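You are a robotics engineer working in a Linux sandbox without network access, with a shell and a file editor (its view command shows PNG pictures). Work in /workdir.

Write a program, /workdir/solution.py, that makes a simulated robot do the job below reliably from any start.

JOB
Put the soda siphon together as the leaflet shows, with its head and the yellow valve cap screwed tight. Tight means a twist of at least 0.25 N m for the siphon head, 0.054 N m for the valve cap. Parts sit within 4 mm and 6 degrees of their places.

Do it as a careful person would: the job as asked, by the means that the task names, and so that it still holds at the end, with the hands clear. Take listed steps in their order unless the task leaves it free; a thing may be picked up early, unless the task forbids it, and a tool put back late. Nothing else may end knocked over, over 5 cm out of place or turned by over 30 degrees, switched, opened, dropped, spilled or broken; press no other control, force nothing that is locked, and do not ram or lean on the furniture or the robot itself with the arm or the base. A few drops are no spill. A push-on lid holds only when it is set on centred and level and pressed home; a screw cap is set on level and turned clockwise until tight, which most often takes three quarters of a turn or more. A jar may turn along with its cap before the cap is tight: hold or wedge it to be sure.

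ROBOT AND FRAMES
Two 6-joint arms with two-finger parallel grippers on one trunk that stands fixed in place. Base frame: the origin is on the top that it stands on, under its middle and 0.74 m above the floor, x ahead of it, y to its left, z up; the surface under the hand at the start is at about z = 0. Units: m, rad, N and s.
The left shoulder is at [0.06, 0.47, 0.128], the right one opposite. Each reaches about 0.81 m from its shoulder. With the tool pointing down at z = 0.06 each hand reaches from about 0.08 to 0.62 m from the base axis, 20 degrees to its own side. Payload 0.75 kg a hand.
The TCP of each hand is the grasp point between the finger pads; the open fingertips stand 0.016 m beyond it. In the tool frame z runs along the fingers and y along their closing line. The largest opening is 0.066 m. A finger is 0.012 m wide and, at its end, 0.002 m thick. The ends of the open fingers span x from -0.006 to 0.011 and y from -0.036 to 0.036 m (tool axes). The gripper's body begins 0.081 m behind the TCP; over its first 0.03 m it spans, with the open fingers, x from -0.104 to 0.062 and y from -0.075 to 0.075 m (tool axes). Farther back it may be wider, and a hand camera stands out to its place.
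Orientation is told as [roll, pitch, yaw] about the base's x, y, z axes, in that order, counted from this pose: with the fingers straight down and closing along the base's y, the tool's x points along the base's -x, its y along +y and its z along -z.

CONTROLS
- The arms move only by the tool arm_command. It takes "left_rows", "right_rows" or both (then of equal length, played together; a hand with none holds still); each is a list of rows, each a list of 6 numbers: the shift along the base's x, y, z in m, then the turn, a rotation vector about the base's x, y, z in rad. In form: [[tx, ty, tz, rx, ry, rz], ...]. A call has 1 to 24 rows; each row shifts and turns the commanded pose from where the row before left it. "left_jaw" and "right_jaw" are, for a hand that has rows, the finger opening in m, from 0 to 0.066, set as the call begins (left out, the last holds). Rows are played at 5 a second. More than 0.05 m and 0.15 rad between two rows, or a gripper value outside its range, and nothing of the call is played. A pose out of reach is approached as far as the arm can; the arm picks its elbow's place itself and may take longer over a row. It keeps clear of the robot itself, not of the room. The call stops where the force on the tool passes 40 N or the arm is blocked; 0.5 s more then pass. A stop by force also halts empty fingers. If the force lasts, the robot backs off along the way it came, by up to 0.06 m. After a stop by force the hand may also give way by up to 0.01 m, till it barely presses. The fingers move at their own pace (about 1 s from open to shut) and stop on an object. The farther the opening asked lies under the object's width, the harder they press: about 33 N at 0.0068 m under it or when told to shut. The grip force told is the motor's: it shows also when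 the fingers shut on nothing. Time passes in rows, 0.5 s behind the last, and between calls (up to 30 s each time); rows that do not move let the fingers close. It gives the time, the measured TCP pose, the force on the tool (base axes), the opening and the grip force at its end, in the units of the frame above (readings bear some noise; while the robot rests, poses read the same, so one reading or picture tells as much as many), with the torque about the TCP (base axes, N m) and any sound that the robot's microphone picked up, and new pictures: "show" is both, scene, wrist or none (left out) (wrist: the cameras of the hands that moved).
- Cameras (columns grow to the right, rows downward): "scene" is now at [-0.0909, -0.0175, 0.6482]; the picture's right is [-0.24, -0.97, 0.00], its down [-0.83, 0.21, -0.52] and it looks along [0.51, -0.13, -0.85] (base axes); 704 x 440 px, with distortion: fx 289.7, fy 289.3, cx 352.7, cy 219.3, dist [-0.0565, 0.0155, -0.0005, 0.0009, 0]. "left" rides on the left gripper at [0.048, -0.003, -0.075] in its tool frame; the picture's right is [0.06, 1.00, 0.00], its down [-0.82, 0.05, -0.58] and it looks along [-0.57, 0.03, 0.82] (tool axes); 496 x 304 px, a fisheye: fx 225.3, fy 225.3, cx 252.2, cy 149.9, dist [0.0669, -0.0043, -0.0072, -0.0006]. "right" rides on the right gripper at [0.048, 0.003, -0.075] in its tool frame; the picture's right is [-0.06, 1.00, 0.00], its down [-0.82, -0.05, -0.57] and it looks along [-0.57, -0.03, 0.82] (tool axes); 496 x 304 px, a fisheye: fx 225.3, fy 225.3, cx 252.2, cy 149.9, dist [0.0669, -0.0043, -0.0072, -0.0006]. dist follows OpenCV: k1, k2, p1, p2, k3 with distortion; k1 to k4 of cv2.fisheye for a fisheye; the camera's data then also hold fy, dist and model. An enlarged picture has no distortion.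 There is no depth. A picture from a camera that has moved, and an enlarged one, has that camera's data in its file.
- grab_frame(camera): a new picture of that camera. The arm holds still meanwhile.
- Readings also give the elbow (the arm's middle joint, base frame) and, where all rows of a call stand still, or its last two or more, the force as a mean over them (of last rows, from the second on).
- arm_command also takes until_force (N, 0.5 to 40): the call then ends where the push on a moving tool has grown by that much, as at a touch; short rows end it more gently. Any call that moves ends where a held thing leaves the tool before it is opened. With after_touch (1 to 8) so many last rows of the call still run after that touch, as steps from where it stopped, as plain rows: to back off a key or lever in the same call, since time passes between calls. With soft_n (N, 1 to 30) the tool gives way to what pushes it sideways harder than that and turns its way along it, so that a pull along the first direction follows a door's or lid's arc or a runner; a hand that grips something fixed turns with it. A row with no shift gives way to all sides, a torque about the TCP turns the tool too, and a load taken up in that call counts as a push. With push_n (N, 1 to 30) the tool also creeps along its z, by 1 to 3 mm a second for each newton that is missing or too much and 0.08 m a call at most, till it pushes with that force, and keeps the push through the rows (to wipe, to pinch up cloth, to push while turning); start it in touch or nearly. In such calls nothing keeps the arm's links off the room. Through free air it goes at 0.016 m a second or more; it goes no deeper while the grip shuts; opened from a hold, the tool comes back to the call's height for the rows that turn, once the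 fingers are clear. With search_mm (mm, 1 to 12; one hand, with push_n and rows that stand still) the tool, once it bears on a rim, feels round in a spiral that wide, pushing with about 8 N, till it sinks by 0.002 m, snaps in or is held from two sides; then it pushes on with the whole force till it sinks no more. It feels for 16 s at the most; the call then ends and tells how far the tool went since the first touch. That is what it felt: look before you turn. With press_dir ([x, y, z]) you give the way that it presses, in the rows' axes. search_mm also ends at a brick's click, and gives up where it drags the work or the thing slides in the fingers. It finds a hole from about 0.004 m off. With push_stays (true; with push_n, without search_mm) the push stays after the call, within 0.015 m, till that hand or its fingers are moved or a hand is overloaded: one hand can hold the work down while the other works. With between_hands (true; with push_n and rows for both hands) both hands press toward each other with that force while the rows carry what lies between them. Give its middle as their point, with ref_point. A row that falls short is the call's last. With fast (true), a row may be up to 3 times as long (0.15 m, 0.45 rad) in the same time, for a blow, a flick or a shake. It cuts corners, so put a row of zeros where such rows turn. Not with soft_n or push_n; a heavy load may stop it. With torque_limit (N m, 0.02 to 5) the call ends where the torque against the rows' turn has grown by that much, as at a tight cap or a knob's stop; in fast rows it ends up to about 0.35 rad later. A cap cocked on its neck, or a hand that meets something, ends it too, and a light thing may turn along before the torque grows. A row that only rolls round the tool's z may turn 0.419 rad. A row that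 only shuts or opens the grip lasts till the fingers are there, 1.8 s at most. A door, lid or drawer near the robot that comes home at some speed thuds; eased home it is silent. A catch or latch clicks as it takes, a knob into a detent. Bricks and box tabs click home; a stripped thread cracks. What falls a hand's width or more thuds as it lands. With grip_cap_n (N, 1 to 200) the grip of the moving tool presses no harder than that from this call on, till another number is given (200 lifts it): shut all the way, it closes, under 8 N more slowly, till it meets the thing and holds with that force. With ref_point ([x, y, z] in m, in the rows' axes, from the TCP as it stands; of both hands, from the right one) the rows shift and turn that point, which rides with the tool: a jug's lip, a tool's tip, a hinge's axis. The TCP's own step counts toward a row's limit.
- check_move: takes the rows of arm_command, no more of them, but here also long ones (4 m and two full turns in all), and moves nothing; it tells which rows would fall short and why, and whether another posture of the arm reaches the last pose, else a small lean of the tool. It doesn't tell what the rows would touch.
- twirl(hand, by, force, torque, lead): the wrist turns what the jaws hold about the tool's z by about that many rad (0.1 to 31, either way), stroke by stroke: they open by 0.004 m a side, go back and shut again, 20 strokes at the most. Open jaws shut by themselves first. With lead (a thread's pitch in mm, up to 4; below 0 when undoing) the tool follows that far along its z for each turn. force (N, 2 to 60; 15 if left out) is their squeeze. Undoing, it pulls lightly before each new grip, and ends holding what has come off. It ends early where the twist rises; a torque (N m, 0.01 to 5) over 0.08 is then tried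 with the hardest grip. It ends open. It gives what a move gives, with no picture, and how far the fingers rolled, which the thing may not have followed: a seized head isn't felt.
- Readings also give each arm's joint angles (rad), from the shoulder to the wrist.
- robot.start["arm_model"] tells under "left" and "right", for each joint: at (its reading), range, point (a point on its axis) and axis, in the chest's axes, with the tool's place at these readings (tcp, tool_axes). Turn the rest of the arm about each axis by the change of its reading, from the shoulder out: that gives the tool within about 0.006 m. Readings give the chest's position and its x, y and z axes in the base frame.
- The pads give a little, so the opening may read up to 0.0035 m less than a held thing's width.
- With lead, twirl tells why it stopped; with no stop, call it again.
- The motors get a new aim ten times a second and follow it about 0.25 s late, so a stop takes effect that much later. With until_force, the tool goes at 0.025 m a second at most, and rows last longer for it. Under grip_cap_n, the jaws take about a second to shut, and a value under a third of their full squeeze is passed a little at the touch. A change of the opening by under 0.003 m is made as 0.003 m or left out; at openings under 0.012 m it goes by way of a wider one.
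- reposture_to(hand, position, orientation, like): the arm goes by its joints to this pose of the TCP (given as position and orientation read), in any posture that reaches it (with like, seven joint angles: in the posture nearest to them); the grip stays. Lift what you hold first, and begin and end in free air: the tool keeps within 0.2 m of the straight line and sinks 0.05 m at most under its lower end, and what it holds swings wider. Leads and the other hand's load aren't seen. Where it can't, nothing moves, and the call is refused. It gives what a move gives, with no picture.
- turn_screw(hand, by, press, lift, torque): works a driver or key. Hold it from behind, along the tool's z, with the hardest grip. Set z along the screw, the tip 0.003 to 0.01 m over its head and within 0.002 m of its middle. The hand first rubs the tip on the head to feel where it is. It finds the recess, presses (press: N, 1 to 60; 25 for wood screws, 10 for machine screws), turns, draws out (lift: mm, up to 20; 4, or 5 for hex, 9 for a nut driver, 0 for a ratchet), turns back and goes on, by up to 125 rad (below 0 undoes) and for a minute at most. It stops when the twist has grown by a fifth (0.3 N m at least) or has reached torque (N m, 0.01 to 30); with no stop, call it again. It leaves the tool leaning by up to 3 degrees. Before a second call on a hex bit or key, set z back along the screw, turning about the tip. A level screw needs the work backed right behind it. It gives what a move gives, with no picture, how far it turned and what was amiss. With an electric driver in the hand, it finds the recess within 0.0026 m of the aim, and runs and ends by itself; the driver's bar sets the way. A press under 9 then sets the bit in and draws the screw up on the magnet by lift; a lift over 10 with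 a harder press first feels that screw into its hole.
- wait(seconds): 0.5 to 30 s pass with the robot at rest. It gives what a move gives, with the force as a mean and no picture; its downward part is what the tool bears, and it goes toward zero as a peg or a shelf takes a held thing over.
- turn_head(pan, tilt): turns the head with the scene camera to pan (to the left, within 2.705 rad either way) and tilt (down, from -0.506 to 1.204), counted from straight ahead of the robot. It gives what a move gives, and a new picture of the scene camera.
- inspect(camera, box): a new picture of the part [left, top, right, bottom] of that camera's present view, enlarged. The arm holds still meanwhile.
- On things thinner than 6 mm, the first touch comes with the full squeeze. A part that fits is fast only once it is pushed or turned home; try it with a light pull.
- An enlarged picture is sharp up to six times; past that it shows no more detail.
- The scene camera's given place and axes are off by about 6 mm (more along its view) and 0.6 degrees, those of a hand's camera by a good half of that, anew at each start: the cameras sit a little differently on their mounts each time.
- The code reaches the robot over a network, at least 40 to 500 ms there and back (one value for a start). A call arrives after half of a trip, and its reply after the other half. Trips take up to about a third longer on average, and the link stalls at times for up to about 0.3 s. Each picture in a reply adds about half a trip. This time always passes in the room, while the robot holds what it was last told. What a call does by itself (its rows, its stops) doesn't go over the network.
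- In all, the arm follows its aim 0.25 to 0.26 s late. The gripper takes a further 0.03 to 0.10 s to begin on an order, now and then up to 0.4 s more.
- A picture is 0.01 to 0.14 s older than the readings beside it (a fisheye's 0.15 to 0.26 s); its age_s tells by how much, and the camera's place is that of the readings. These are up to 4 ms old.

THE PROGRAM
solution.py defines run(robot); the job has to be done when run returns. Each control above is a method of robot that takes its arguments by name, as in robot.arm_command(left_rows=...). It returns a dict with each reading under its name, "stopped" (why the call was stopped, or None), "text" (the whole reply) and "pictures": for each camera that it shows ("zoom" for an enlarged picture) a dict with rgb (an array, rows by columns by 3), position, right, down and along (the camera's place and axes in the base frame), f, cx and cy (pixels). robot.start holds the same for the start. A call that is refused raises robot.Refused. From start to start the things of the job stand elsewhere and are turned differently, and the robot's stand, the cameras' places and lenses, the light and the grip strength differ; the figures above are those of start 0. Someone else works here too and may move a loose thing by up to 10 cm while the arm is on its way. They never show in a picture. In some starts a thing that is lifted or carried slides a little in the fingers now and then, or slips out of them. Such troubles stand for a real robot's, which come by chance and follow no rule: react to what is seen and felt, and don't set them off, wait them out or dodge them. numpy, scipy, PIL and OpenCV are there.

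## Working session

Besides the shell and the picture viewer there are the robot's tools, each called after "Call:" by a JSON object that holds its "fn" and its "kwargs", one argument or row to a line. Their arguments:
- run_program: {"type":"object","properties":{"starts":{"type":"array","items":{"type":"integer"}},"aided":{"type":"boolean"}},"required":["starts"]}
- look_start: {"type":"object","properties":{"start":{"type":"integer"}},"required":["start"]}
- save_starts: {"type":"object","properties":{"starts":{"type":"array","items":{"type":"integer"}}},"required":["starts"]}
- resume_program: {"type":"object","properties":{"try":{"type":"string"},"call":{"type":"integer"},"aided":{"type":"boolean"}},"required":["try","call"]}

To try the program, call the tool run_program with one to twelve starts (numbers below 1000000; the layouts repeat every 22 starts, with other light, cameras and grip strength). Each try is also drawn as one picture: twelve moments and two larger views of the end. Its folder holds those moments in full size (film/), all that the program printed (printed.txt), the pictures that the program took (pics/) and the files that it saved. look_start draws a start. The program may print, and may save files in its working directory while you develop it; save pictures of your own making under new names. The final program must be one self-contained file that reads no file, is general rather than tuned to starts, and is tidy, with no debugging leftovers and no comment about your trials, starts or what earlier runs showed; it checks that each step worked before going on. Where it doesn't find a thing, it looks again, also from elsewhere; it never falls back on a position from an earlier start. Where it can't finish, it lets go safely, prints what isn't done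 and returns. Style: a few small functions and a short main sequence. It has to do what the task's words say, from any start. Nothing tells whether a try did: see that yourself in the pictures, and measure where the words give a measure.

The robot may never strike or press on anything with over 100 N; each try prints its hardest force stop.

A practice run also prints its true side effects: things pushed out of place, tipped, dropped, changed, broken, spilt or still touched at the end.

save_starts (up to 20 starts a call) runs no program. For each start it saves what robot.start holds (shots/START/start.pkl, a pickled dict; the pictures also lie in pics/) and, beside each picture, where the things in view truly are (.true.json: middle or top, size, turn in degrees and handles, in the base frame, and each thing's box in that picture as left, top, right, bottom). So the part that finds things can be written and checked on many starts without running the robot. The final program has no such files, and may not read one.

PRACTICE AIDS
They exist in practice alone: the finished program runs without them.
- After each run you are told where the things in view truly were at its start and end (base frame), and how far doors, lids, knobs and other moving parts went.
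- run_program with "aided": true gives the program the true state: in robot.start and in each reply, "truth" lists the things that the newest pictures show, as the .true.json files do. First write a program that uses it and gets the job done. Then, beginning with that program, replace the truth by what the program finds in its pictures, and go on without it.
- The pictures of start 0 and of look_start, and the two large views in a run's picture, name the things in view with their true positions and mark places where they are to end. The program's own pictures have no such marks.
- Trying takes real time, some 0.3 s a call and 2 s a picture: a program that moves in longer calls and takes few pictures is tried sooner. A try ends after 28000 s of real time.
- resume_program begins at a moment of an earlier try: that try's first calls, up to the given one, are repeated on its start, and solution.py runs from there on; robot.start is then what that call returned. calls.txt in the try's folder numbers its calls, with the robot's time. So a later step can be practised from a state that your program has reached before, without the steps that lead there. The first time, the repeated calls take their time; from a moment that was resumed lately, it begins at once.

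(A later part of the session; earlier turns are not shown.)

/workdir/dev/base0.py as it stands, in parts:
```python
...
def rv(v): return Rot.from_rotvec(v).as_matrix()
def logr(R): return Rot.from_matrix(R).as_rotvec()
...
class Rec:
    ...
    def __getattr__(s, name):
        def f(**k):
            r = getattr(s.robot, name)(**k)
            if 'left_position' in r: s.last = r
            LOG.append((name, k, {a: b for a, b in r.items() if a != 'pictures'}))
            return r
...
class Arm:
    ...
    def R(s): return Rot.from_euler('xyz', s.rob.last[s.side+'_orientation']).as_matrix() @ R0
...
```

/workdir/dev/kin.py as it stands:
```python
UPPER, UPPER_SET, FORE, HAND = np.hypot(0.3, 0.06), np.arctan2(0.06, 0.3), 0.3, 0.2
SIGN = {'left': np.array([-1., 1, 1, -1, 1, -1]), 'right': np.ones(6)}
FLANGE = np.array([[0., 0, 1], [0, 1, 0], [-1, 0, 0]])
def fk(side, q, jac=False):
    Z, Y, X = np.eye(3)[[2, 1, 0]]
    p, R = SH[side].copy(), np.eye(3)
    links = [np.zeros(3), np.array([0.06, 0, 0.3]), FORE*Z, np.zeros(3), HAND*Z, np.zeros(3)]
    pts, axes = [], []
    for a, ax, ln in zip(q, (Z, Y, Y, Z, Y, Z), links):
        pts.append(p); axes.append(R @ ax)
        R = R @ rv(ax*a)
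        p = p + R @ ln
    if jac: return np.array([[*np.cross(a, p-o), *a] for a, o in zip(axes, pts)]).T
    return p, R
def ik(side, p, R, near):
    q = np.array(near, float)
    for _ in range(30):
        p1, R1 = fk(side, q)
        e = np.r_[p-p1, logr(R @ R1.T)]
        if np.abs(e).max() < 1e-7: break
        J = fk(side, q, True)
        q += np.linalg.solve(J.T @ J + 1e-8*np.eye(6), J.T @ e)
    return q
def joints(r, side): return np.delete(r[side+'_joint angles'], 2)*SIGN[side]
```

View /workdir/v/a.png

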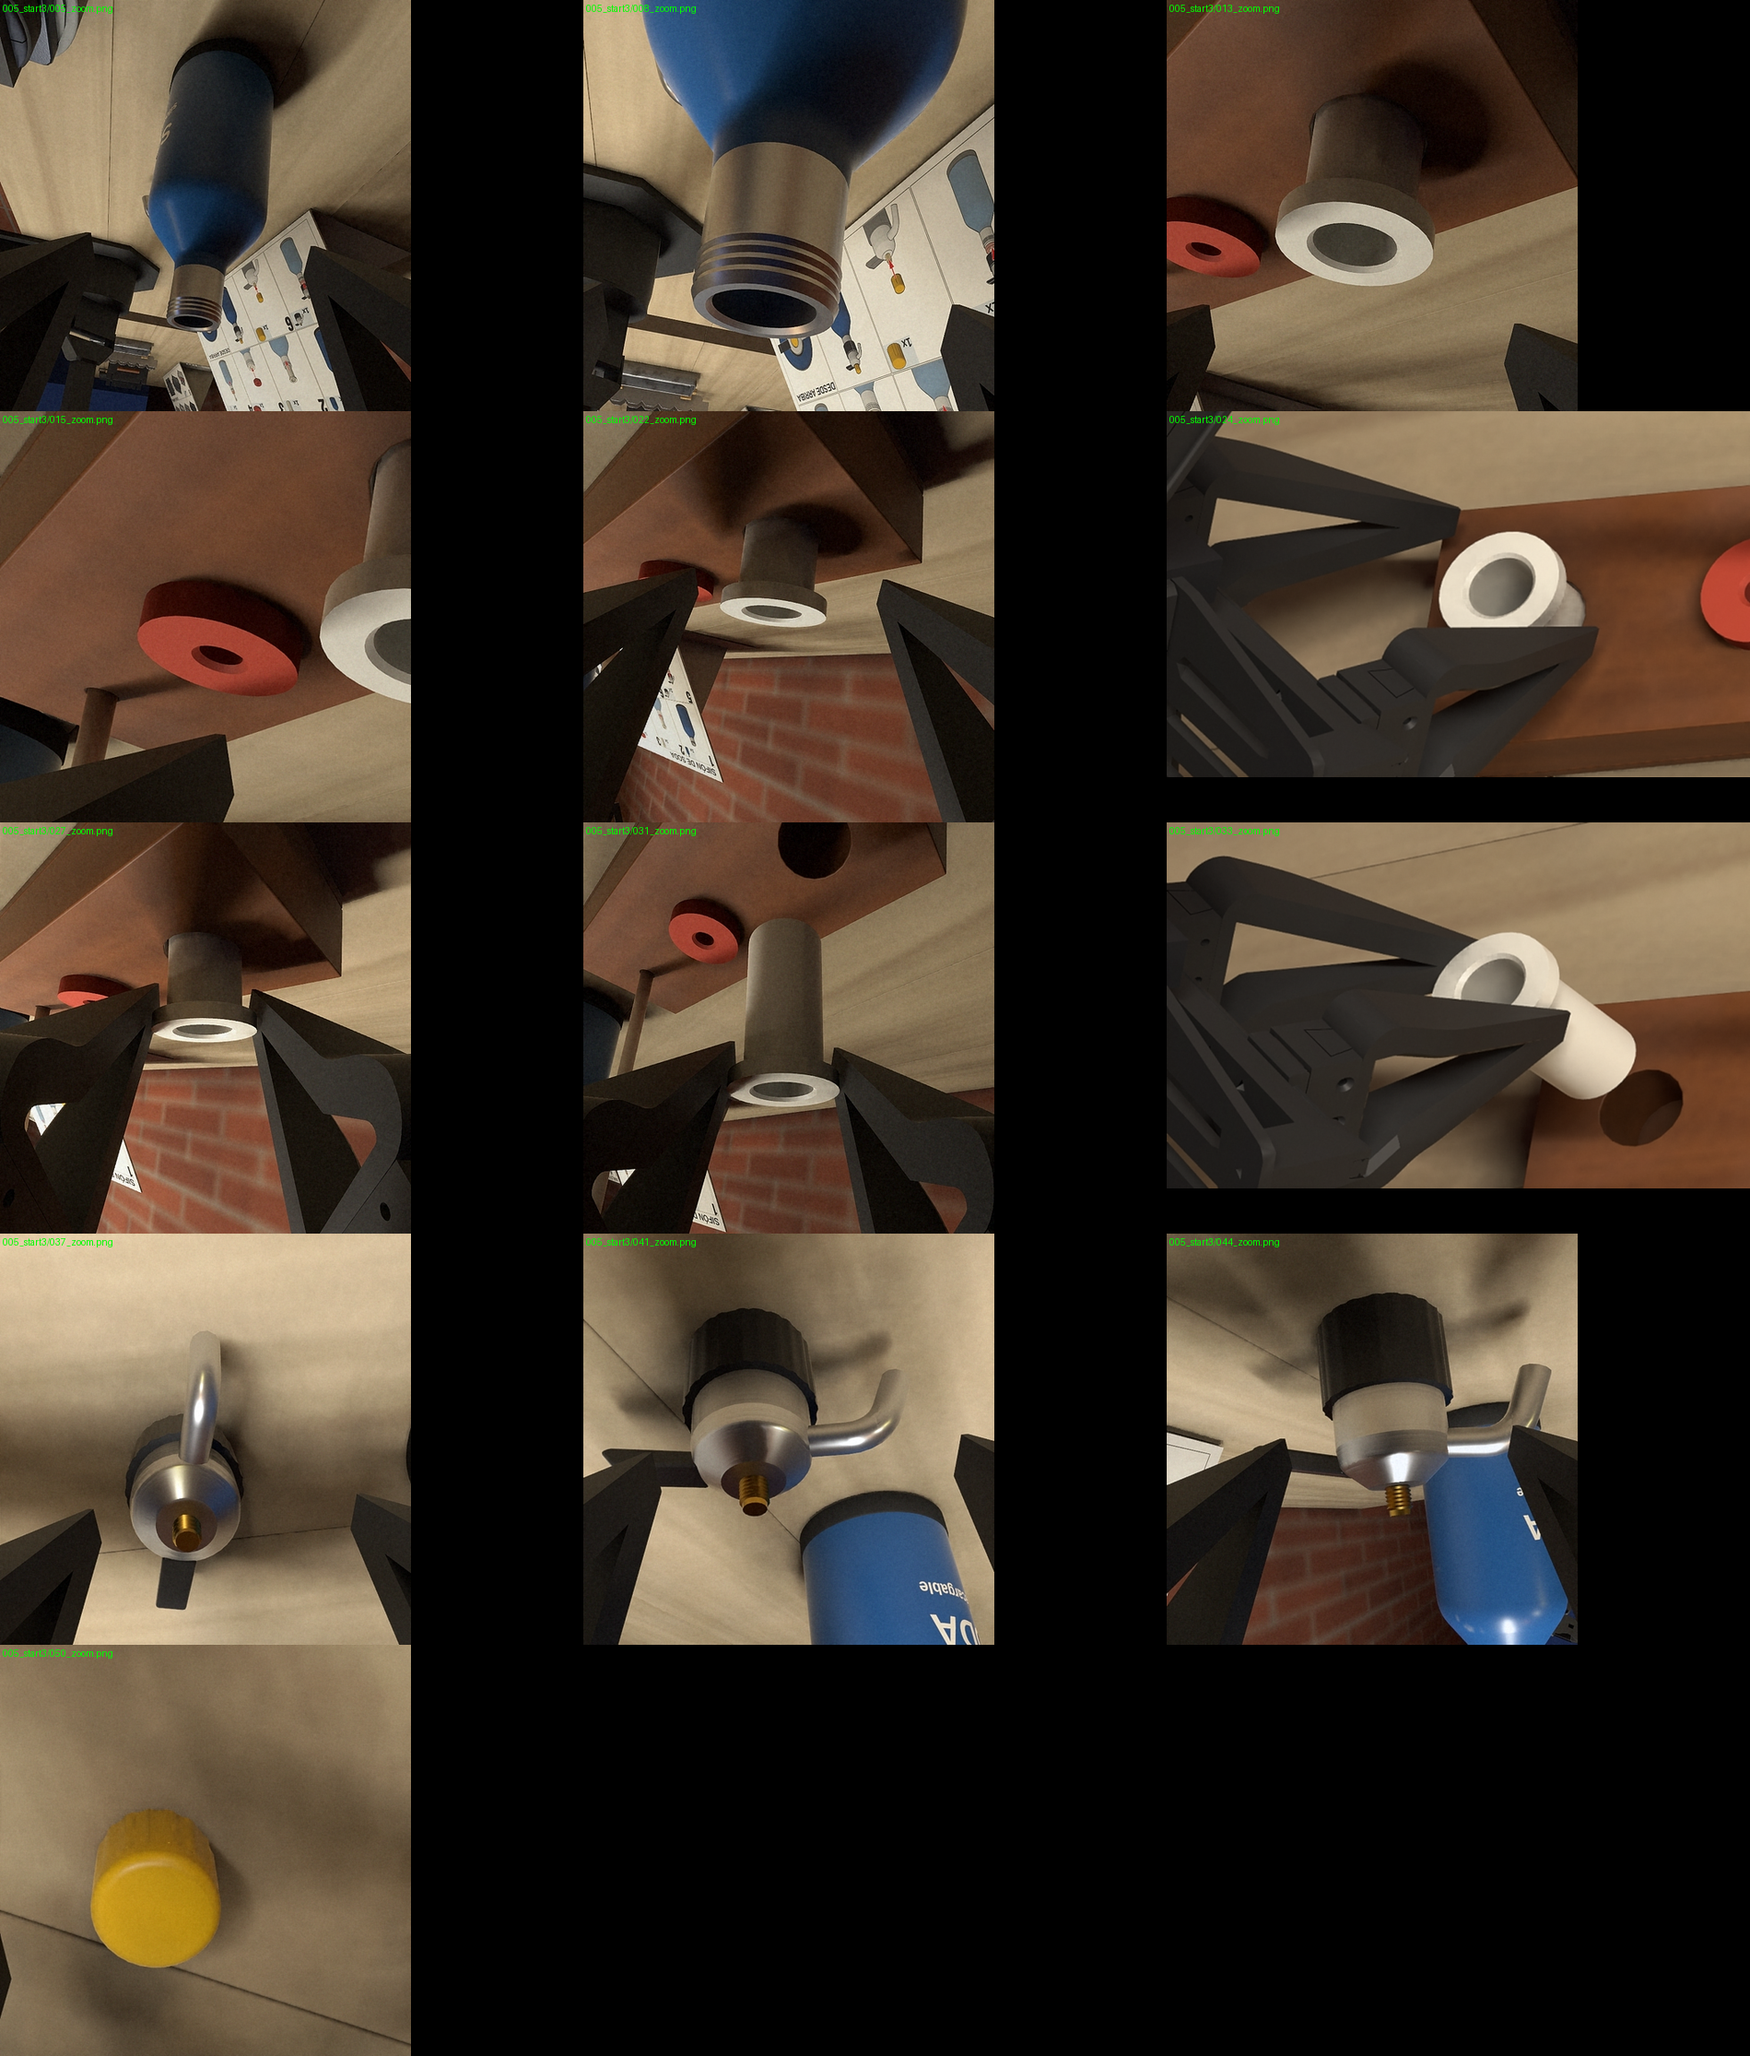

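```bash
cd /workdir
cat > dev/vis.py <<'EOF'
import cv2
from scipy.ndimage import maximum_filter

def unit(v): return v/np.maximum(np.linalg.norm(v, axis=-1, keepdims=True), 1e-12)

class Pose:
    """A rigid placement: rotation matrix R and position p."""
    def __init__(self, R=np.eye(3), p=np.zeros(3)):
        self.R, self.p = np.array(R, float), np.array(p, float)
    def __matmul__(self, other): return Pose(self.R @ other.R, self(other.p))
    def __call__(self, points): return np.asarray(points) @ self.R.T + self.p
    def inv(self): return Pose(self.R.T, -self.p @ self.R)
    def moved(self, shift=0., turn=(0, 0, 0)): return Pose(rv(turn) @ self.R, self.p + shift)
    def minus(self, other): return np.r_[self.p - other.p, logr(self.R @ other.R.T)]
    @property
    def z(self): return self.R[:, 2]

class Lathe:
    """A turned shape. Its outline is (radius, height, marks) in mm; mark c: an edge shows as a circle there;
    mark s: the stretch that follows shows in silhouette."""
    def __init__(self, outline):
        self.rz = np.array([o[:2] for o in outline], float)/1e3
        self.marks = [o[2] for o in outline]
        self.low = self.rz[:, 1].min()
        self.solid = np.zeros((1200, 260), np.uint8)
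        cv2.fillPoly(self.solid, [np.round((self.rz - [0, self.low])*5e3*16).astype(np.int32)], 1, shift=4)
        self.solid = cv2.erode(self.solid, np.ones((3, 3), np.uint8))
        self.solid[0] = 0
    def contains(self, P):
        r = np.round(np.hypot(P[..., 0], P[..., 1])*5e3).astype(int)
        z = np.round((P[..., 2] - self.low)*5e3).astype(int)
        return self.solid[np.clip(z, 0, 1199), np.clip(r, 0, 259)] > 0
    def contour(self, eye, gap):
        P, T, I = [], [], []
        bearing, far = np.arctan2(eye[1], eye[0]), np.hypot(eye[0], eye[1])
        for i, ((r, z), mark) in enumerate(zip(self.rz, self.marks)):
            if 'c' in mark:
                a = bearing + np.linspace(0, 2*np.pi, int(np.clip(2*np.pi*r/gap, 12, 120)), endpoint=False)
                P.append(np.c_[r*np.cos(a), r*np.sin(a), z + 0*a]); T.append(np.c_[-np.sin(a), np.cos(a), 0*a]); I.append(np.c_[i+0*a, 0*a])
            if 's' in mark:
                d = self.rz[i+1] - self.rz[i]
                cos = (r - d[0]*(z - eye[2])/d[1])/far
                if abs(cos) < 0.98:
                    n = int(np.clip(np.linalg.norm(d)/gap, 1, 40))
                    t = (np.arange(n) + .5)/n
                    for a in bearing + np.arccos(cos)*np.array([-1, 1]):
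                        P.append(np.c_[(r + t*d[0])*np.cos(a), (r + t*d[0])*np.sin(a), z + t*d[1]])
                        T.append(np.tile([d[0]*np.cos(a), d[0]*np.sin(a), d[1]], (n, 1))); I.append(np.c_[i+0*t, t])
        self.index = np.vstack(I)
        return np.vstack(P), unit(np.vstack(T))

class Body:
    """Something whose pose is estimated, with the spread (m and rad, base axes) of what was known before."""
    def __init__(self, shape, pose, shift=0.01, turn=0.1):
        self.shape, self.pose, self.prior = shape, pose, pose
        self.spread = np.r_[np.ones(3)*shift, np.ones(3)*turn]

class View:
    """An enlarged picture, taken by the camera `eye` (a Body)."""
    def __init__(self, pic, eye):
        self.eye, self.rgb, self.f, self.c = eye, pic['rgb'], pic['f'], np.array([pic['cx'], pic['cy']])
        img = cv2.GaussianBlur(self.rgb.astype(np.float32), (0, 0), 1.0)
        self.gx, self.gy = cv2.Sobel(img, -1, 1, 0)/8, cv2.Sobel(img, -1, 0, 1)/8
        self.noise = max(0.12, 0.8*np.median(np.linalg.norm(self.gx, axis=2)))
    def project(self, P):
        C = self.eye.pose.inv()(P)
        return C[..., :2]/np.maximum(C[..., 2:], 1e-3)*self.f + self.c
    def outline(self, body, blockers=(), margin=4, gap=5):
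        """Visible contour points of a body: in its own frame, in pixels, and their normals in the picture."""
        eye = self.eye.pose.p
        P, T = body.shape.contour(body.pose.inv()(eye), gap*np.linalg.norm(body.pose.p - eye)/self.f)
        W = body.pose(P)
        px = self.project(W)
        ok = np.all((px > margin) & (px < np.array(self.rgb.shape[1::-1]) - 1 - margin), axis=1)
        steps = np.r_[0.0006:0.02:0.0007, 0.02:0.06:0.0015, 0.06:0.25:0.004]
        reach = np.linalg.norm(eye - W, axis=1, keepdims=True)
        rays = W[:, None] + unit(eye - W)[:, None]*np.minimum(steps, reach - 0.01)[..., None]
        for b in {body, *blockers}:
            ok &= ~b.shape.contains(b.pose.inv()(rays)).any(axis=1)
        t = unit(self.project(W + 1e-5*T @ body.pose.R.T) - px)
        self.ok = ok
        return P[ok], px[ok], np.c_[t[:, 1], -t[:, 0]][ok]
    def edges(self, px, n, reach):
        """For each point, the offset along its normal to the likeliest edge, and how distinct that is (0 to 1)."""
        s = np.arange(-reach - 1, reach + 1.1, 0.5)
        t = np.c_[-n[:, 1], n[:, 0]]
        at = px[:, None, None] + s[:, None, None]*n[:, None, None] + np.arange(-3, 3.1, 1.5)[:, None]*t[:, None, None]
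        at = at.astype(np.float32)
        gx, gy = (cv2.remap(g, at.reshape(len(px), -1, 2), None, cv2.INTER_LINEAR).reshape(*at.shape[:3], 3).mean(2) for g in (self.gx, self.gy))
        across = np.linalg.norm(gx*n[:, :1, None] + gy*n[:, 1:, None], axis=2)
        along = np.linalg.norm(gx*t[:, :1, None] + gy*t[:, 1:, None], axis=2)
        a, b, c = across[:, :-2], across[:, 1:-1], across[:, 2:]
        clear = np.clip(b - 2*along[:, 1:-1] - self.noise, 0, None)
        clear = clear/(clear + 3*self.noise)*((b >= a) & (b > c))
        i, k = np.arange(len(px)), np.argmax(clear*np.exp(-(s[1:-1]/reach)**2), axis=1)
        fine = (a - c)[i, k]/np.minimum(2*(a - 2*b + c)[i, k], -1e-6)
        return s[1:-1][k] + 0.5*np.clip(fine, -1, 1), clear[i, k]

def fit(pairs, blockers=(), reaches=(8, 6, 4, 3, 2, 2)):
    """Adjusts the cameras and bodies of the (view, body) pairs till contours lie on edges; gives each pair's share of hits."""
    bodies = list(dict.fromkeys(b for v, o in pairs for b in (v.eye, o)))
    blockers = [*blockers, *(o for v, o in pairs)]
    slot = {b: slice(6*i, 6*i + 6) for i, b in enumerate(bodies)}
    for reach in reaches:
        found = []
        for view, body in pairs:
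            P, px, n = view.outline(body, blockers)
            off, clear = view.edges(px, n, reach) if len(P) else (np.zeros(0), np.zeros(0))
            found.append((view, body, P, px + off[:, None]*n, n, clear))
        for _ in range(3):
            weight = np.concatenate([b.spread for b in bodies])**-2
            H, g, hits = np.diag(weight), weight*np.concatenate([b.prior.minus(b.pose) for b in bodies]), []
            for view, body, P, seen, n, clear in found:
                W = body.pose(P)
                C = view.eye.pose.inv()(W)
                r = ((seen - view.project(W))*n).sum(1)
                a = np.c_[n, -(n*C[:, :2]).sum(1)/C[:, 2]]*view.f/C[:, 2:] @ view.eye.pose.R.T
                J = np.zeros((len(P), len(g)))
                J[:, slot[body]] = np.c_[a, np.cross(W - body.pose.p, a)]
                J[:, slot[view.eye]] = -np.c_[a, np.cross(W - view.eye.pose.p, a)]
                w = clear/(1 + (r/(0.35*reach))**2)**2/1.5**2
                H, g = H + J.T @ (J*w[:, None]), g + J.T @ (w*r)
                hits.append(np.sum((np.abs(r) < 1.2) & (clear > 0.2))/max(len(P), 20))
            step = np.linalg.solve(H, g)
            for b in bodies:
                b.pose = b.pose.moved(step[slot[b]][:3], step[slot[b]][3:])
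    cov = np.linalg.inv(H)
    for b in bodies:
        b.doubt = np.sqrt(np.diag(cov)[slot[b]])
    return hits

def match_maps(view):
    """Per direction (12 of them), how much each pixel of the half-size picture looks like such an edge."""
    if not hasattr(view, 'maps'):
        gx, gy = (cv2.resize(g, None, fx=.5, fy=.5, interpolation=cv2.INTER_AREA) for g in (view.gx, view.gy))
        view.maps = []
        for a in np.arange(12)*np.pi/12:
            m = np.linalg.norm(gx*np.cos(a) + gy*np.sin(a), axis=2) - 2*np.linalg.norm(gy*np.cos(a) - gx*np.sin(a), axis=2)
            m = np.clip(m - view.noise, 0, None)
            m = cv2.GaussianBlur(cv2.dilate(m/(m + 3*view.noise), np.ones((3, 3))), (0, 0), 1.0)
            view.maps.append(m - 0.6*cv2.blur(m, (15, 15)))
    return view.maps

def search(view, body, radius, blockers=(), depths=(0.,), count=3):
    """Shifts (base axes, within radius) that put the body's contour best on the picture's edges, best first."""
    home, eye, found = body.pose, view.eye.pose, []
    middle = home(view.outline(body, blockers, margin=-1e4)[0].mean(0))
    scale = (middle - eye.p) @ eye.z/view.f
    k = int(min(radius/scale/2, 150)) + 1
    maps = [np.pad(m, 2*k + 1) for m in match_maps(view)]
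    for depth in depths:
        back = depth*unit(middle - eye.p)
        body.pose = home.moved(back)
        P, px, n = view.outline(body, blockers, margin=-2*k + 2)
        score = np.zeros((2*k + 1, 2*k + 1), np.float32)
        for (u, v), d in zip(np.round((px - .5)/2).astype(int) + k + 1, np.round(np.arctan2(n[:, 1], n[:, 0])*12/np.pi).astype(int) % 12):
            score += maps[d][v:v + 2*k + 1, u:u + 2*k + 1]
        for v, u in np.argwhere(score == maximum_filter(score, 9)):
            found.append((score[v, u]/max(len(P), 20), back + eye.R[:, :2] @ [u - k, v - k]*2*(middle + back - eye.p) @ eye.z/view.f if False else
                          back + eye.R[:, :2] @ np.array([u - k, v - k])*2*((middle + back - eye.p) @ eye.z)/view.f))
    body.pose = home
    return [s for _, s in sorted(found, key=lambda f: -f[0])[:count]]

def camera_pose(pic):
    return Pose(Rot.from_matrix(np.array([pic['right'], pic['down'], pic['along']]).T).as_matrix(), pic['position'])
EOF
cat > dev/tools.py <<'EOF'
import json, glob, os, time
from PIL import Image
np.set_printoptions(precision=4, suppress=True, linewidth=200)
def load(f):
    f = f.replace('.png', '')
    p = json.load(open(f + '.json')); p = {k: np.array(v) if isinstance(v, list) else v for k, v in p.items()}
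    p['rgb'] = np.array(Image.open(f + '.png').convert('RGB')); return p
def overlay(view, bodies, blockers=(), up=2, crop=True, gain=True):
    im = view.rgb.astype(np.float32)
    if gain: im = 255*(im/255)**0.6
    im = cv2.resize(im.astype(np.uint8), None, fx=up, fy=up, interpolation=cv2.INTER_CUBIC); allp = []
    for b in bodies:
        P, px, n = view.outline(b, [*bodies, *blockers])
        if not len(P): continue
        off, clear = view.edges(px, n, 2); allp.append(px)
        for p, o, c in zip(px, off, clear):
            cv2.circle(im, tuple(np.round(((p + .5)*up - .5)*16).astype(int)), 14, (0, 255, 0) if abs(o) < 1.2 and c > .2 else (255, 0, 255), -1, cv2.LINE_AA, 4)
    if crop and allp:
        a = np.vstack(allp)*up; lo = np.maximum(a.min(0) - 40, 0).astype(int); hi = (a.max(0) + 40).astype(int)
        im = im[lo[1]:hi[1], lo[0]:hi[0]]
    return im
def sheet(ims, out, cols=3, size=520):
    rows = (len(ims) + cols - 1)//cols; W = np.zeros((rows*size, cols*size, 3), np.uint8)
    for k, im in enumerate(ims):
        s = size/max(im.shape[:2]); im = cv2.resize(im, None, fx=s, fy=s, interpolation=cv2.INTER_AREA)[:size, :size]
        W[(k//cols)*size:(k//cols)*size + im.shape[0], (k % cols)*size:(k % cols)*size + im.shape[1]] = im
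    Image.fromarray(W).save(out)
EOF
cat > dev/shapes0.py <<'EOF'
OUT = dict(
bottle=[(0,0,''),(46.5,0,'cs'),(46.5,10,'c'),(45,10,'s'),(45,140,'s'),(43,149,'s'),(38,158,'s'),(21,181,'s'),(17.5,190,'cs'),(17.5,208,''),(18.2,209,'s'),(18.2,220,''),(17,222,'c'),(14.8,222,'c'),(13,220,'c'),(13,150,''),(0,150,'')],
sleeve=[(9,-55,''),(12.5,-55,'cs'),(12.5,-5,''),(17.5,-5,'cs'),(17.5,0,'c'),(10.7,0,'c'),(9,-1.7,'c')],
ring=[(4.2,-14,''),(8.5,-14,'cs'),(8.5,-8,''),(17.5,-8,'cs'),(17.5,0,'c'),(6,0,'c'),(4.2,-1.8,'c')],
tube=[(0,-204,''),(3.8,-204,'cs'),(3.8,-14,''),(9,-14,'cs'),(9,0,'c'),(2.5,0,'c'),(0,0,'')],
head=[(0,20,''),(19,20,''),(19,0,''),(24.7,0,'cs'),(24.7,28,'c'),(20,28,'cs'),(20,48,''),(18,52,'c'),(9.5,60,'c'),(4,60,'s'),(4,70,''),(3.3,71,'c'),(0,71,'')],
cap=[(0,12,''),(4,12,''),(4,0,''),(10,0,'cs'),(10,17,''),(9,18,'c'),(0,18,'')])
EOF
cat > dev/an2.py <<'EOF'
for f in ('base0','kin','vis','tools','shapes0'): exec(open(f'dev/{f}.py').read())
TR=dict(bottle=[0.163,-0.055,0],sleeve=[0.212,0.254,0.061],ring=[0.202,0.185,0.042],tube=[0.192,0.116,0.21],head=[0.164,-0.209,0],cap=[0.19,-0.327,0])
A,B,C='runs/003_start3/pics/','runs/004_start3/pics/','runs/005_start3/pics/'
PICS=dict(bottle=[A+'011_zoom',A+'012_zoom',B+'053_zoom',C+'005_zoom',C+'008_zoom'],sleeve=[A+'009_zoom',C+'013_zoom',C+'022_zoom',C+'031_zoom',C+'033_zoom'],ring=[A+'009_zoom',C+'015_zoom',C+'031_zoom'],
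 tube=[A+'010_zoom',A+'008_zoom'],head=[A+'013_zoom',C+'037_zoom',C+'041_zoom',C+'044_zoom'],cap=[A+'013_zoom',C+'050_zoom'])
def place(name,f,shape):
    pic=load(f); eye=Body(None,camera_pose(pic),1e-5,1e-5); v=View(pic,eye); scene=pic['position'][2]>0.6
    p=np.array(TR[name])
    if name=='sleeve' and ('031' in f or '033' in f): p=np.array([0.21,0.254,0.135])
    b=Body(shape,Pose(p=p),0.005 if scene else 0.02,0.01 if scene else 0.08); best=(-1,)
    for s in search(v,b,0.025,depths=(-.01,-.005,0,.005,.01),count=4):
        b.pose=b.prior.moved(s); h=fit([(v,b)])[0]
        if h>best[0]: best=(h,b.pose)
    b.pose=best[1]
    return v,b,best[0]
if __name__=='__main__':
    import sys
    ims=[]
    for name in sys.argv[1:]:
        for f in PICS[name]:
            t=time.time(); v,b,h=place(name,f,Lathe(OUT[name])); print(name,f,round(h,2),b.pose.minus(b.prior)*[1e3,1e3,1e3,57.3,57.3,57.3],round(time.time()-t,2))
            ims.append(overlay(v,[b]))
    sheet(ims,'v/a.png')
EOF
python3 dev/an2.py bottle head
```

```text
bottle runs/003_start3/pics/011_zoom 0.59 [-3.8657 -8.8325 12.3503 -0.508   0.1053 -0.    ] 0.27
bottle runs/003_start3/pics/012_zoom 0.33 [-2.3649 -9.78   -2.7037 -0.1105  1.6822  0.    ] 0.34
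bottle runs/004_start3/pics/053_zoom 0.41 [-1.0064 -2.4738 -0.5472  0.2377 -0.3367 -0.0023] 0.17
bottle runs/005_start3/pics/005_zoom 0.36 [ 8.0301 -2.8888 20.4397  1.4674 -2.2087  0.0071] 0.16
bottle runs/005_start3/pics/008_zoom 0.38 [-3.7723  0.6964  0.1083  0.1931 -0.1454 -0.0066] 0.19
head runs/003_start3/pics/013_zoom 0.37 [  3.2036 -10.4218   6.9416   0.0747   0.0317   0.0002] 0.2
head runs/005_start3/pics/037_zoom 0.47 [ 16.9884 -11.1348  10.1613  -2.9343  -4.62     0.002 ] 0.17
head runs/005_start3/pics/041_zoom 0.39 [ 11.4058 -11.3964  -2.1274  -0.9596  -2.0512  -0.0074] 0.18
head runs/005_start3/pics/044_zoom 0.49 [-2.566  -1.6727 -6.6665 -2.9076 -2.2197  0.0131] 0.17
```

View /workdir/v/a.png

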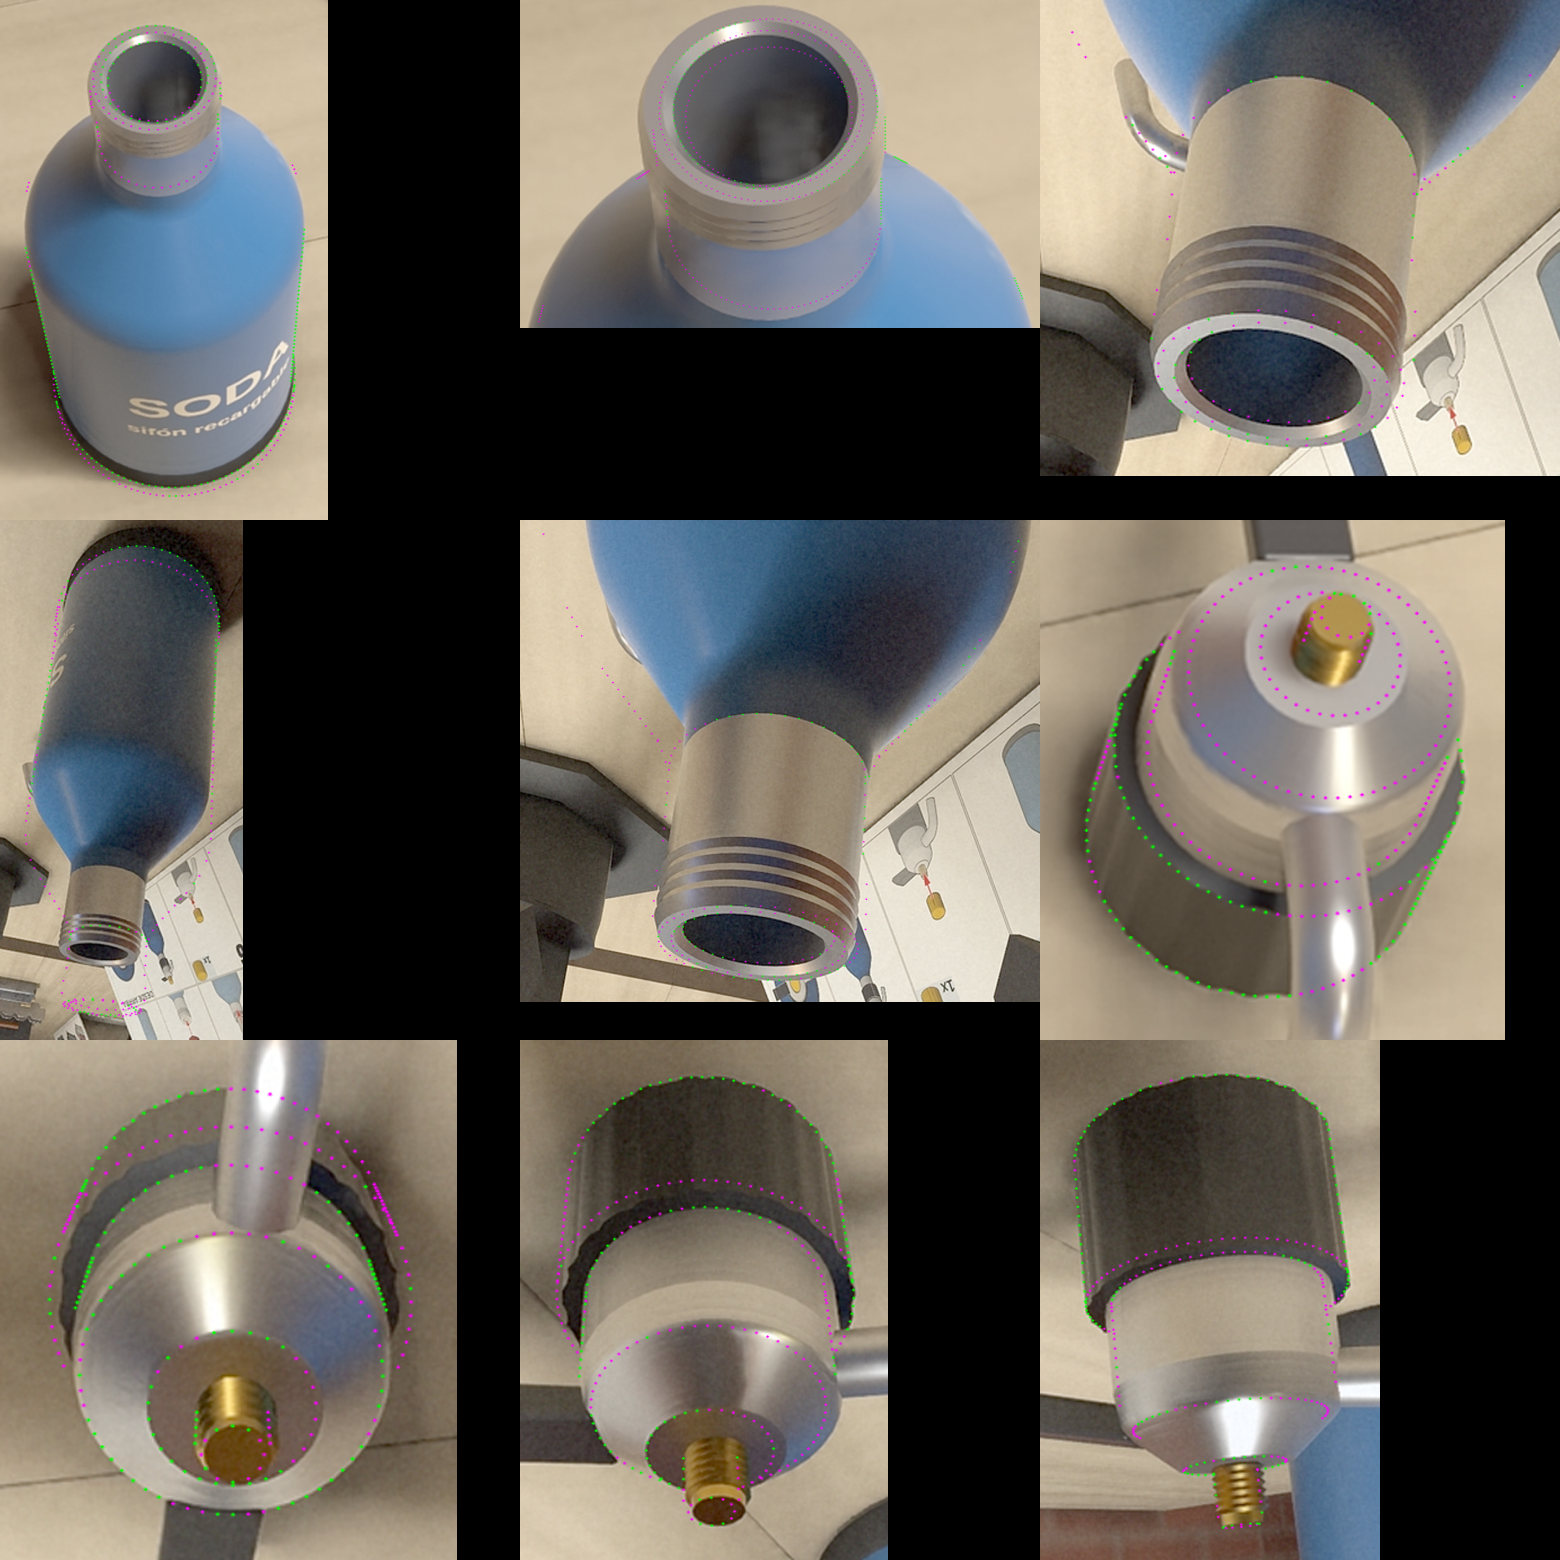

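```bash
cd /workdir; python3 - <<'EOF'
s=open('dev/vis.py').read()
s=s.replace("n = int(np.clip(np.linalg.norm(d)/gap, 1, 40))","n = int(np.clip(np.linalg.norm(np.cross(unit(eye), [0, d[0], d[1]]))/gap, 1, 40))")
s=s.replace("""back + eye.R[:, :2] @ [u - k, v - k]*2*(middle + back - eye.p) @ eye.z/view.f if False else
                          back""","back")
open('dev/vis.py','w').write(s)
EOF
cat > dev/shapefit.py <<'EOF'
exec(open('dev/an2.py').read().split("if __name__")[0])
def shapefit(func, par, sig, vbs, reaches=(12,10,8,6,6,4,4,3,3,2,2,2), blockers={}):
    names=list(par); x=np.array([par[k] for k in names],float); x0=x.copy(); sg=np.array([sig.get(k,3.) for k in names]); m=len(x)
    RZ=lambda x: np.array([o[:2] for o in func(**dict(zip(names,x)))],float)/1e3
    D=np.array([RZ(x+np.eye(m)[j])-RZ(x) for j in range(m)])
    for reach in reaches:
        shape=Lathe(func(**dict(zip(names,x)))); N=m+6*len(vbs)
        H=np.zeros((N,N)); g=np.zeros(N); H[:m,:m]=np.diag(sg**-2.); g[:m]=(x0-x)/sg**2; hs=[]
        for k,(v,b) in enumerate(vbs):
            b.shape=shape; sl=slice(m+6*k,m+6*k+6); H[sl,sl]+=np.diag(b.spread**-2); g[sl]+=b.prior.minus(b.pose)/b.spread**2
            P,px,n=v.outline(b,blockers.get(k,())); idx=shape.index[v.ok]; off,clear=v.edges(px,n,reach)
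            W=b.pose(P); C=v.eye.pose.inv()(W)
            a=np.c_[n,-(n*C[:,:2]).sum(1)/C[:,2]]*v.f/C[:,2:]@v.eye.pose.R.T
            J=np.zeros((len(P),N)); J[:,sl]=np.c_[a,np.cross(W-b.pose.p,a)]
            ab=a@b.pose.R; ar=(ab[:,:2]*unit(P[:,:2])).sum(1); i=idx[:,0].astype(int); t=idx[:,1:]
            for j in range(m):
                d=D[j][i]*(1-t)+D[j][np.minimum(i+1,len(D[j])-1)]*t; J[:,j]=ar*d[:,0]+ab[:,2]*d[:,1]
            w=clear/(1+(off/(0.5*reach))**2)**2; H+=J.T@(J*w[:,None]); g+=J.T@(w*off); hs.append(np.mean((abs(off)<1.2)&(clear>.2)))
        st=np.linalg.solve(H,g); x+=st[:m]
        for k,(v,b) in enumerate(vbs): b.pose=b.pose.moved(st[m+6*k:m+6*k+3],st[m+6*k+3:m+6*k+6])
    sd=np.sqrt(np.diag(np.linalg.inv(H)))[:m]
    print(', '.join(f'{k}={a:.2f}' for k,a in zip(names,x))); print(sd.round(2), np.round(hs,2))
    for v,b in vbs: print('  ',(b.pose.minus(b.prior)*[1e3,1e3,1e3,57.3,57.3,57.3]).round(1))
    return dict(zip(names,x))
def bottle(rb,zb,R,z1,r2,z2,r3,z3,r4,z4,r5,z5,rn,zn,rt,zt,ro,rc,ri,zi):
    return [(0,0,''),(rb,0,'cs'),(rb,zb,'c'),(R,zb,'s'),(R,z1,'s'),(r2,z2,'s'),(r3,z3,'s'),(r4,z4,'s'),(r5,z5,'s'),(rn,zn,'cs'),(rn,zt,''),(rt,zt+1,'s'),(rt,220,''),(ro,222,'c'),(rc,222,'c'),(ri,zi,'c'),(ri,150,''),(0,150,'')]
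def head(rc,zc,rb,z1,r2,z2,r3,z3,rv_,rt,H):
    return [(0,20,''),(19,20,''),(19,0,''),(rc,0,'cs'),(rc,zc,'c'),(rb,zc,'cs'),(rb,z1,'s'),(r2,z2,'c'),(r3,z3,'c'),(rv_,z3,'s'),(rv_,H-2,''),(rt,H,'c'),(0,H,'')]
def sleeve(Ls,rs,zf,R,rc,ri,zi):
    return [(ri,-Ls,''),(rs,-Ls,'cs'),(rs,-zf,''),(R,-zf,'cs'),(R,0,'c'),(rc,0,'c'),(ri,-zi,'c')]
def ring(zf,R,rc,ri,zi):
    return [(ri,-14,''),(8.5,-14,''),(8.5,-zf,''),(R,-zf,'cs'),(R,0,'c'),(rc,0,'c'),(ri,-zi,'c')]
def cap(R,R2,zs,rt,H): return [(0,12,''),(4,12,''),(4,0,''),(R,0,'cs'),(R2,zs,'c'),(rt,H,''),(0,H,'')]
def tube(rs,zk,R,rt,rh): return [(0,-204,''),(rs,-204,''),(rs,-170,'s'),(rs,-zk,''),(R,-zk,'cs'),(R,-1,''),(rt,0,'c'),(rh,0,'c'),(0,0,'')]
JOBS=dict(bottle=(bottle,dict(rb=46.5,zb=10,R=45,z1=138,r2=43.5,z2=146,r3=39,z3=154,r4=24,z4=175,r5=19,z5=182,rn=17,zn=187,rt=18,zt=209,ro=17.3,rc=15,ri=13.5,zi=220.5),dict(z2=.1,z3=.1,z4=.1,z5=.1,zt=.1,rb=.3)),
 head=(head,dict(rc=24.5,zc=30,rb=20.5,z1=46,r2=19.5,z2=52,r3=10.5,z3=61,rv_=4.3,rt=3.8,H=71),dict(H=.3,rc=.3)),
 sleeve=(sleeve,dict(Ls=55,rs=12.5,zf=5,R=17.5,rc=10.7,ri=9,zi=1.7),dict(R=.02)),
 ring=(ring,dict(zf=8,R=17.5,rc=6,ri=4.2,zi=1.8),dict(R=.02)), cap=(cap,dict(R=10,R2=10,zs=17,rt=9,H=18),dict(R=.05,H=.01,rt=.01)), tube=(tube,dict(rs=3.8,zk=14,R=9,rt=8.5,rh=2.5),dict(R=.05)))
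if __name__=='__main__':
    import sys
    ims=[]
    for name in sys.argv[1:]:
        func,par,sig=JOBS[name]
        vbs=[place(name,f,Lathe(func(**par)))[:2] for f in PICS[name]]
        par=shapefit(func,par,sig,vbs)
        vbs=[place(name,f,Lathe(func(**par)))[:2] for f in PICS[name]]
        par=shapefit(func,par,sig,vbs,(6,4,4,3,3,2,2,2))
        ims+=[overlay(v,[b]) for v,b in vbs]
    sheet(ims,'v/a.png',3 if len(ims)<10 else 4,520 if len(ims)<10 else 400)
EOF
python3 dev/shapefit.py bottle head
```

```text
rb=46.63, zb=0.20, R=45.94, z1=134.41, r2=41.95, z2=146.00, r3=35.02, z3=154.00, r4=19.73, z4=175.00, r5=19.00, z5=182.00, rn=18.50, zn=185.92, rt=19.04, zt=209.00, ro=17.96, rc=14.97, ri=13.47, zi=220.49
[0.16 0.39 0.14 0.45 0.13 0.1  0.22 0.1  0.26 0.1  0.26 0.1  0.08 0.15 0.09 0.1  0.07 0.06 0.06 0.04] [0.92 0.97 0.48 0.66 0.85]
   [  2.  -10.1   4.8  -0.7  -0.3  -0. ]
   [  2.3 -10.3   4.5  -0.7  -0.4   0. ]
   [ 11.9 -22.1  -4.4  -3.1  -3.5   0. ]
   [12.  -6.7 -5.5  1.8 -3.7 -0. ]
   [12.3 -9.9 -4.2  0.7 -4.  -0. ]
rb=46.76, zb=0.03, R=46.22, z1=134.18, r2=42.14, z2=146.00, r3=33.72, z3=154.00, r4=19.78, z4=175.00, r5=19.34, z5=182.00, rn=18.59, zn=185.88, rt=19.15, zt=209.00, ro=18.06, rc=15.06, ri=13.56, zi=220.49
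[0.16 0.32 0.17 0.49 0.17 0.1  0.35 0.1  0.26 0.1  0.3  0.1  0.09 0.19 0.11 0.1  0.09 0.08 0.07 0.04] [0.92 0.97 0.44 0.44 0.47]
   [  3.  -10.2   2.3  -0.7  -0.2   0. ]
   [  3.  -10.5   2.3  -0.7  -0.2   0. ]
   [  3.3 -15.6  -3.7  -1.9  -1.3  -0. ]
   [ 9.9 -7.3 17.7 -4.  -2.2 -0. ]
   [  6.5 -18.4  -4.7  -1.7  -2.3  -0. ]
rc=24.78, zc=28.97, rb=21.47, z1=45.98, r2=20.22, z2=51.95, r3=10.94, z3=59.95, rv_=4.90, rt=3.90, H=70.95
[0.1  0.14 0.09 1.32 0.09 0.21 0.06 0.23 0.1  0.07 0.25] [0.81 0.77 0.77 0.76]
   [  3.5 -10.7   6.4  -0.7  -0.2  -0. ]
   [ 19.7 -12.7  -1.7  -3.8  -0.9  -0. ]
   [12.1 -9.9 -6.1 -4.  -1.3 -0. ]
   [-2.4 -1.9 -7.  -4.6 -2.3  0. ]
rc=24.80, zc=28.96, rb=21.49, z1=46.26, r2=20.24, z2=51.96, r3=10.95, z3=59.95, rv_=4.91, rt=3.90, H=70.96
[0.1  0.14 0.09 1.19 0.09 0.21 0.06 0.23 0.1  0.07 0.25] [0.82 0.77 0.76 0.76]
   [  3.7 -10.9   5.9  -0.7  -0.2  -0. ]
   [ 19.8 -12.7  -1.8  -3.7  -0.9   0. ]
   [12.1 -9.9 -6.3 -4.  -1.3 -0. ]
   [-2.4 -1.8 -7.1 -4.6 -2.3  0. ]
```

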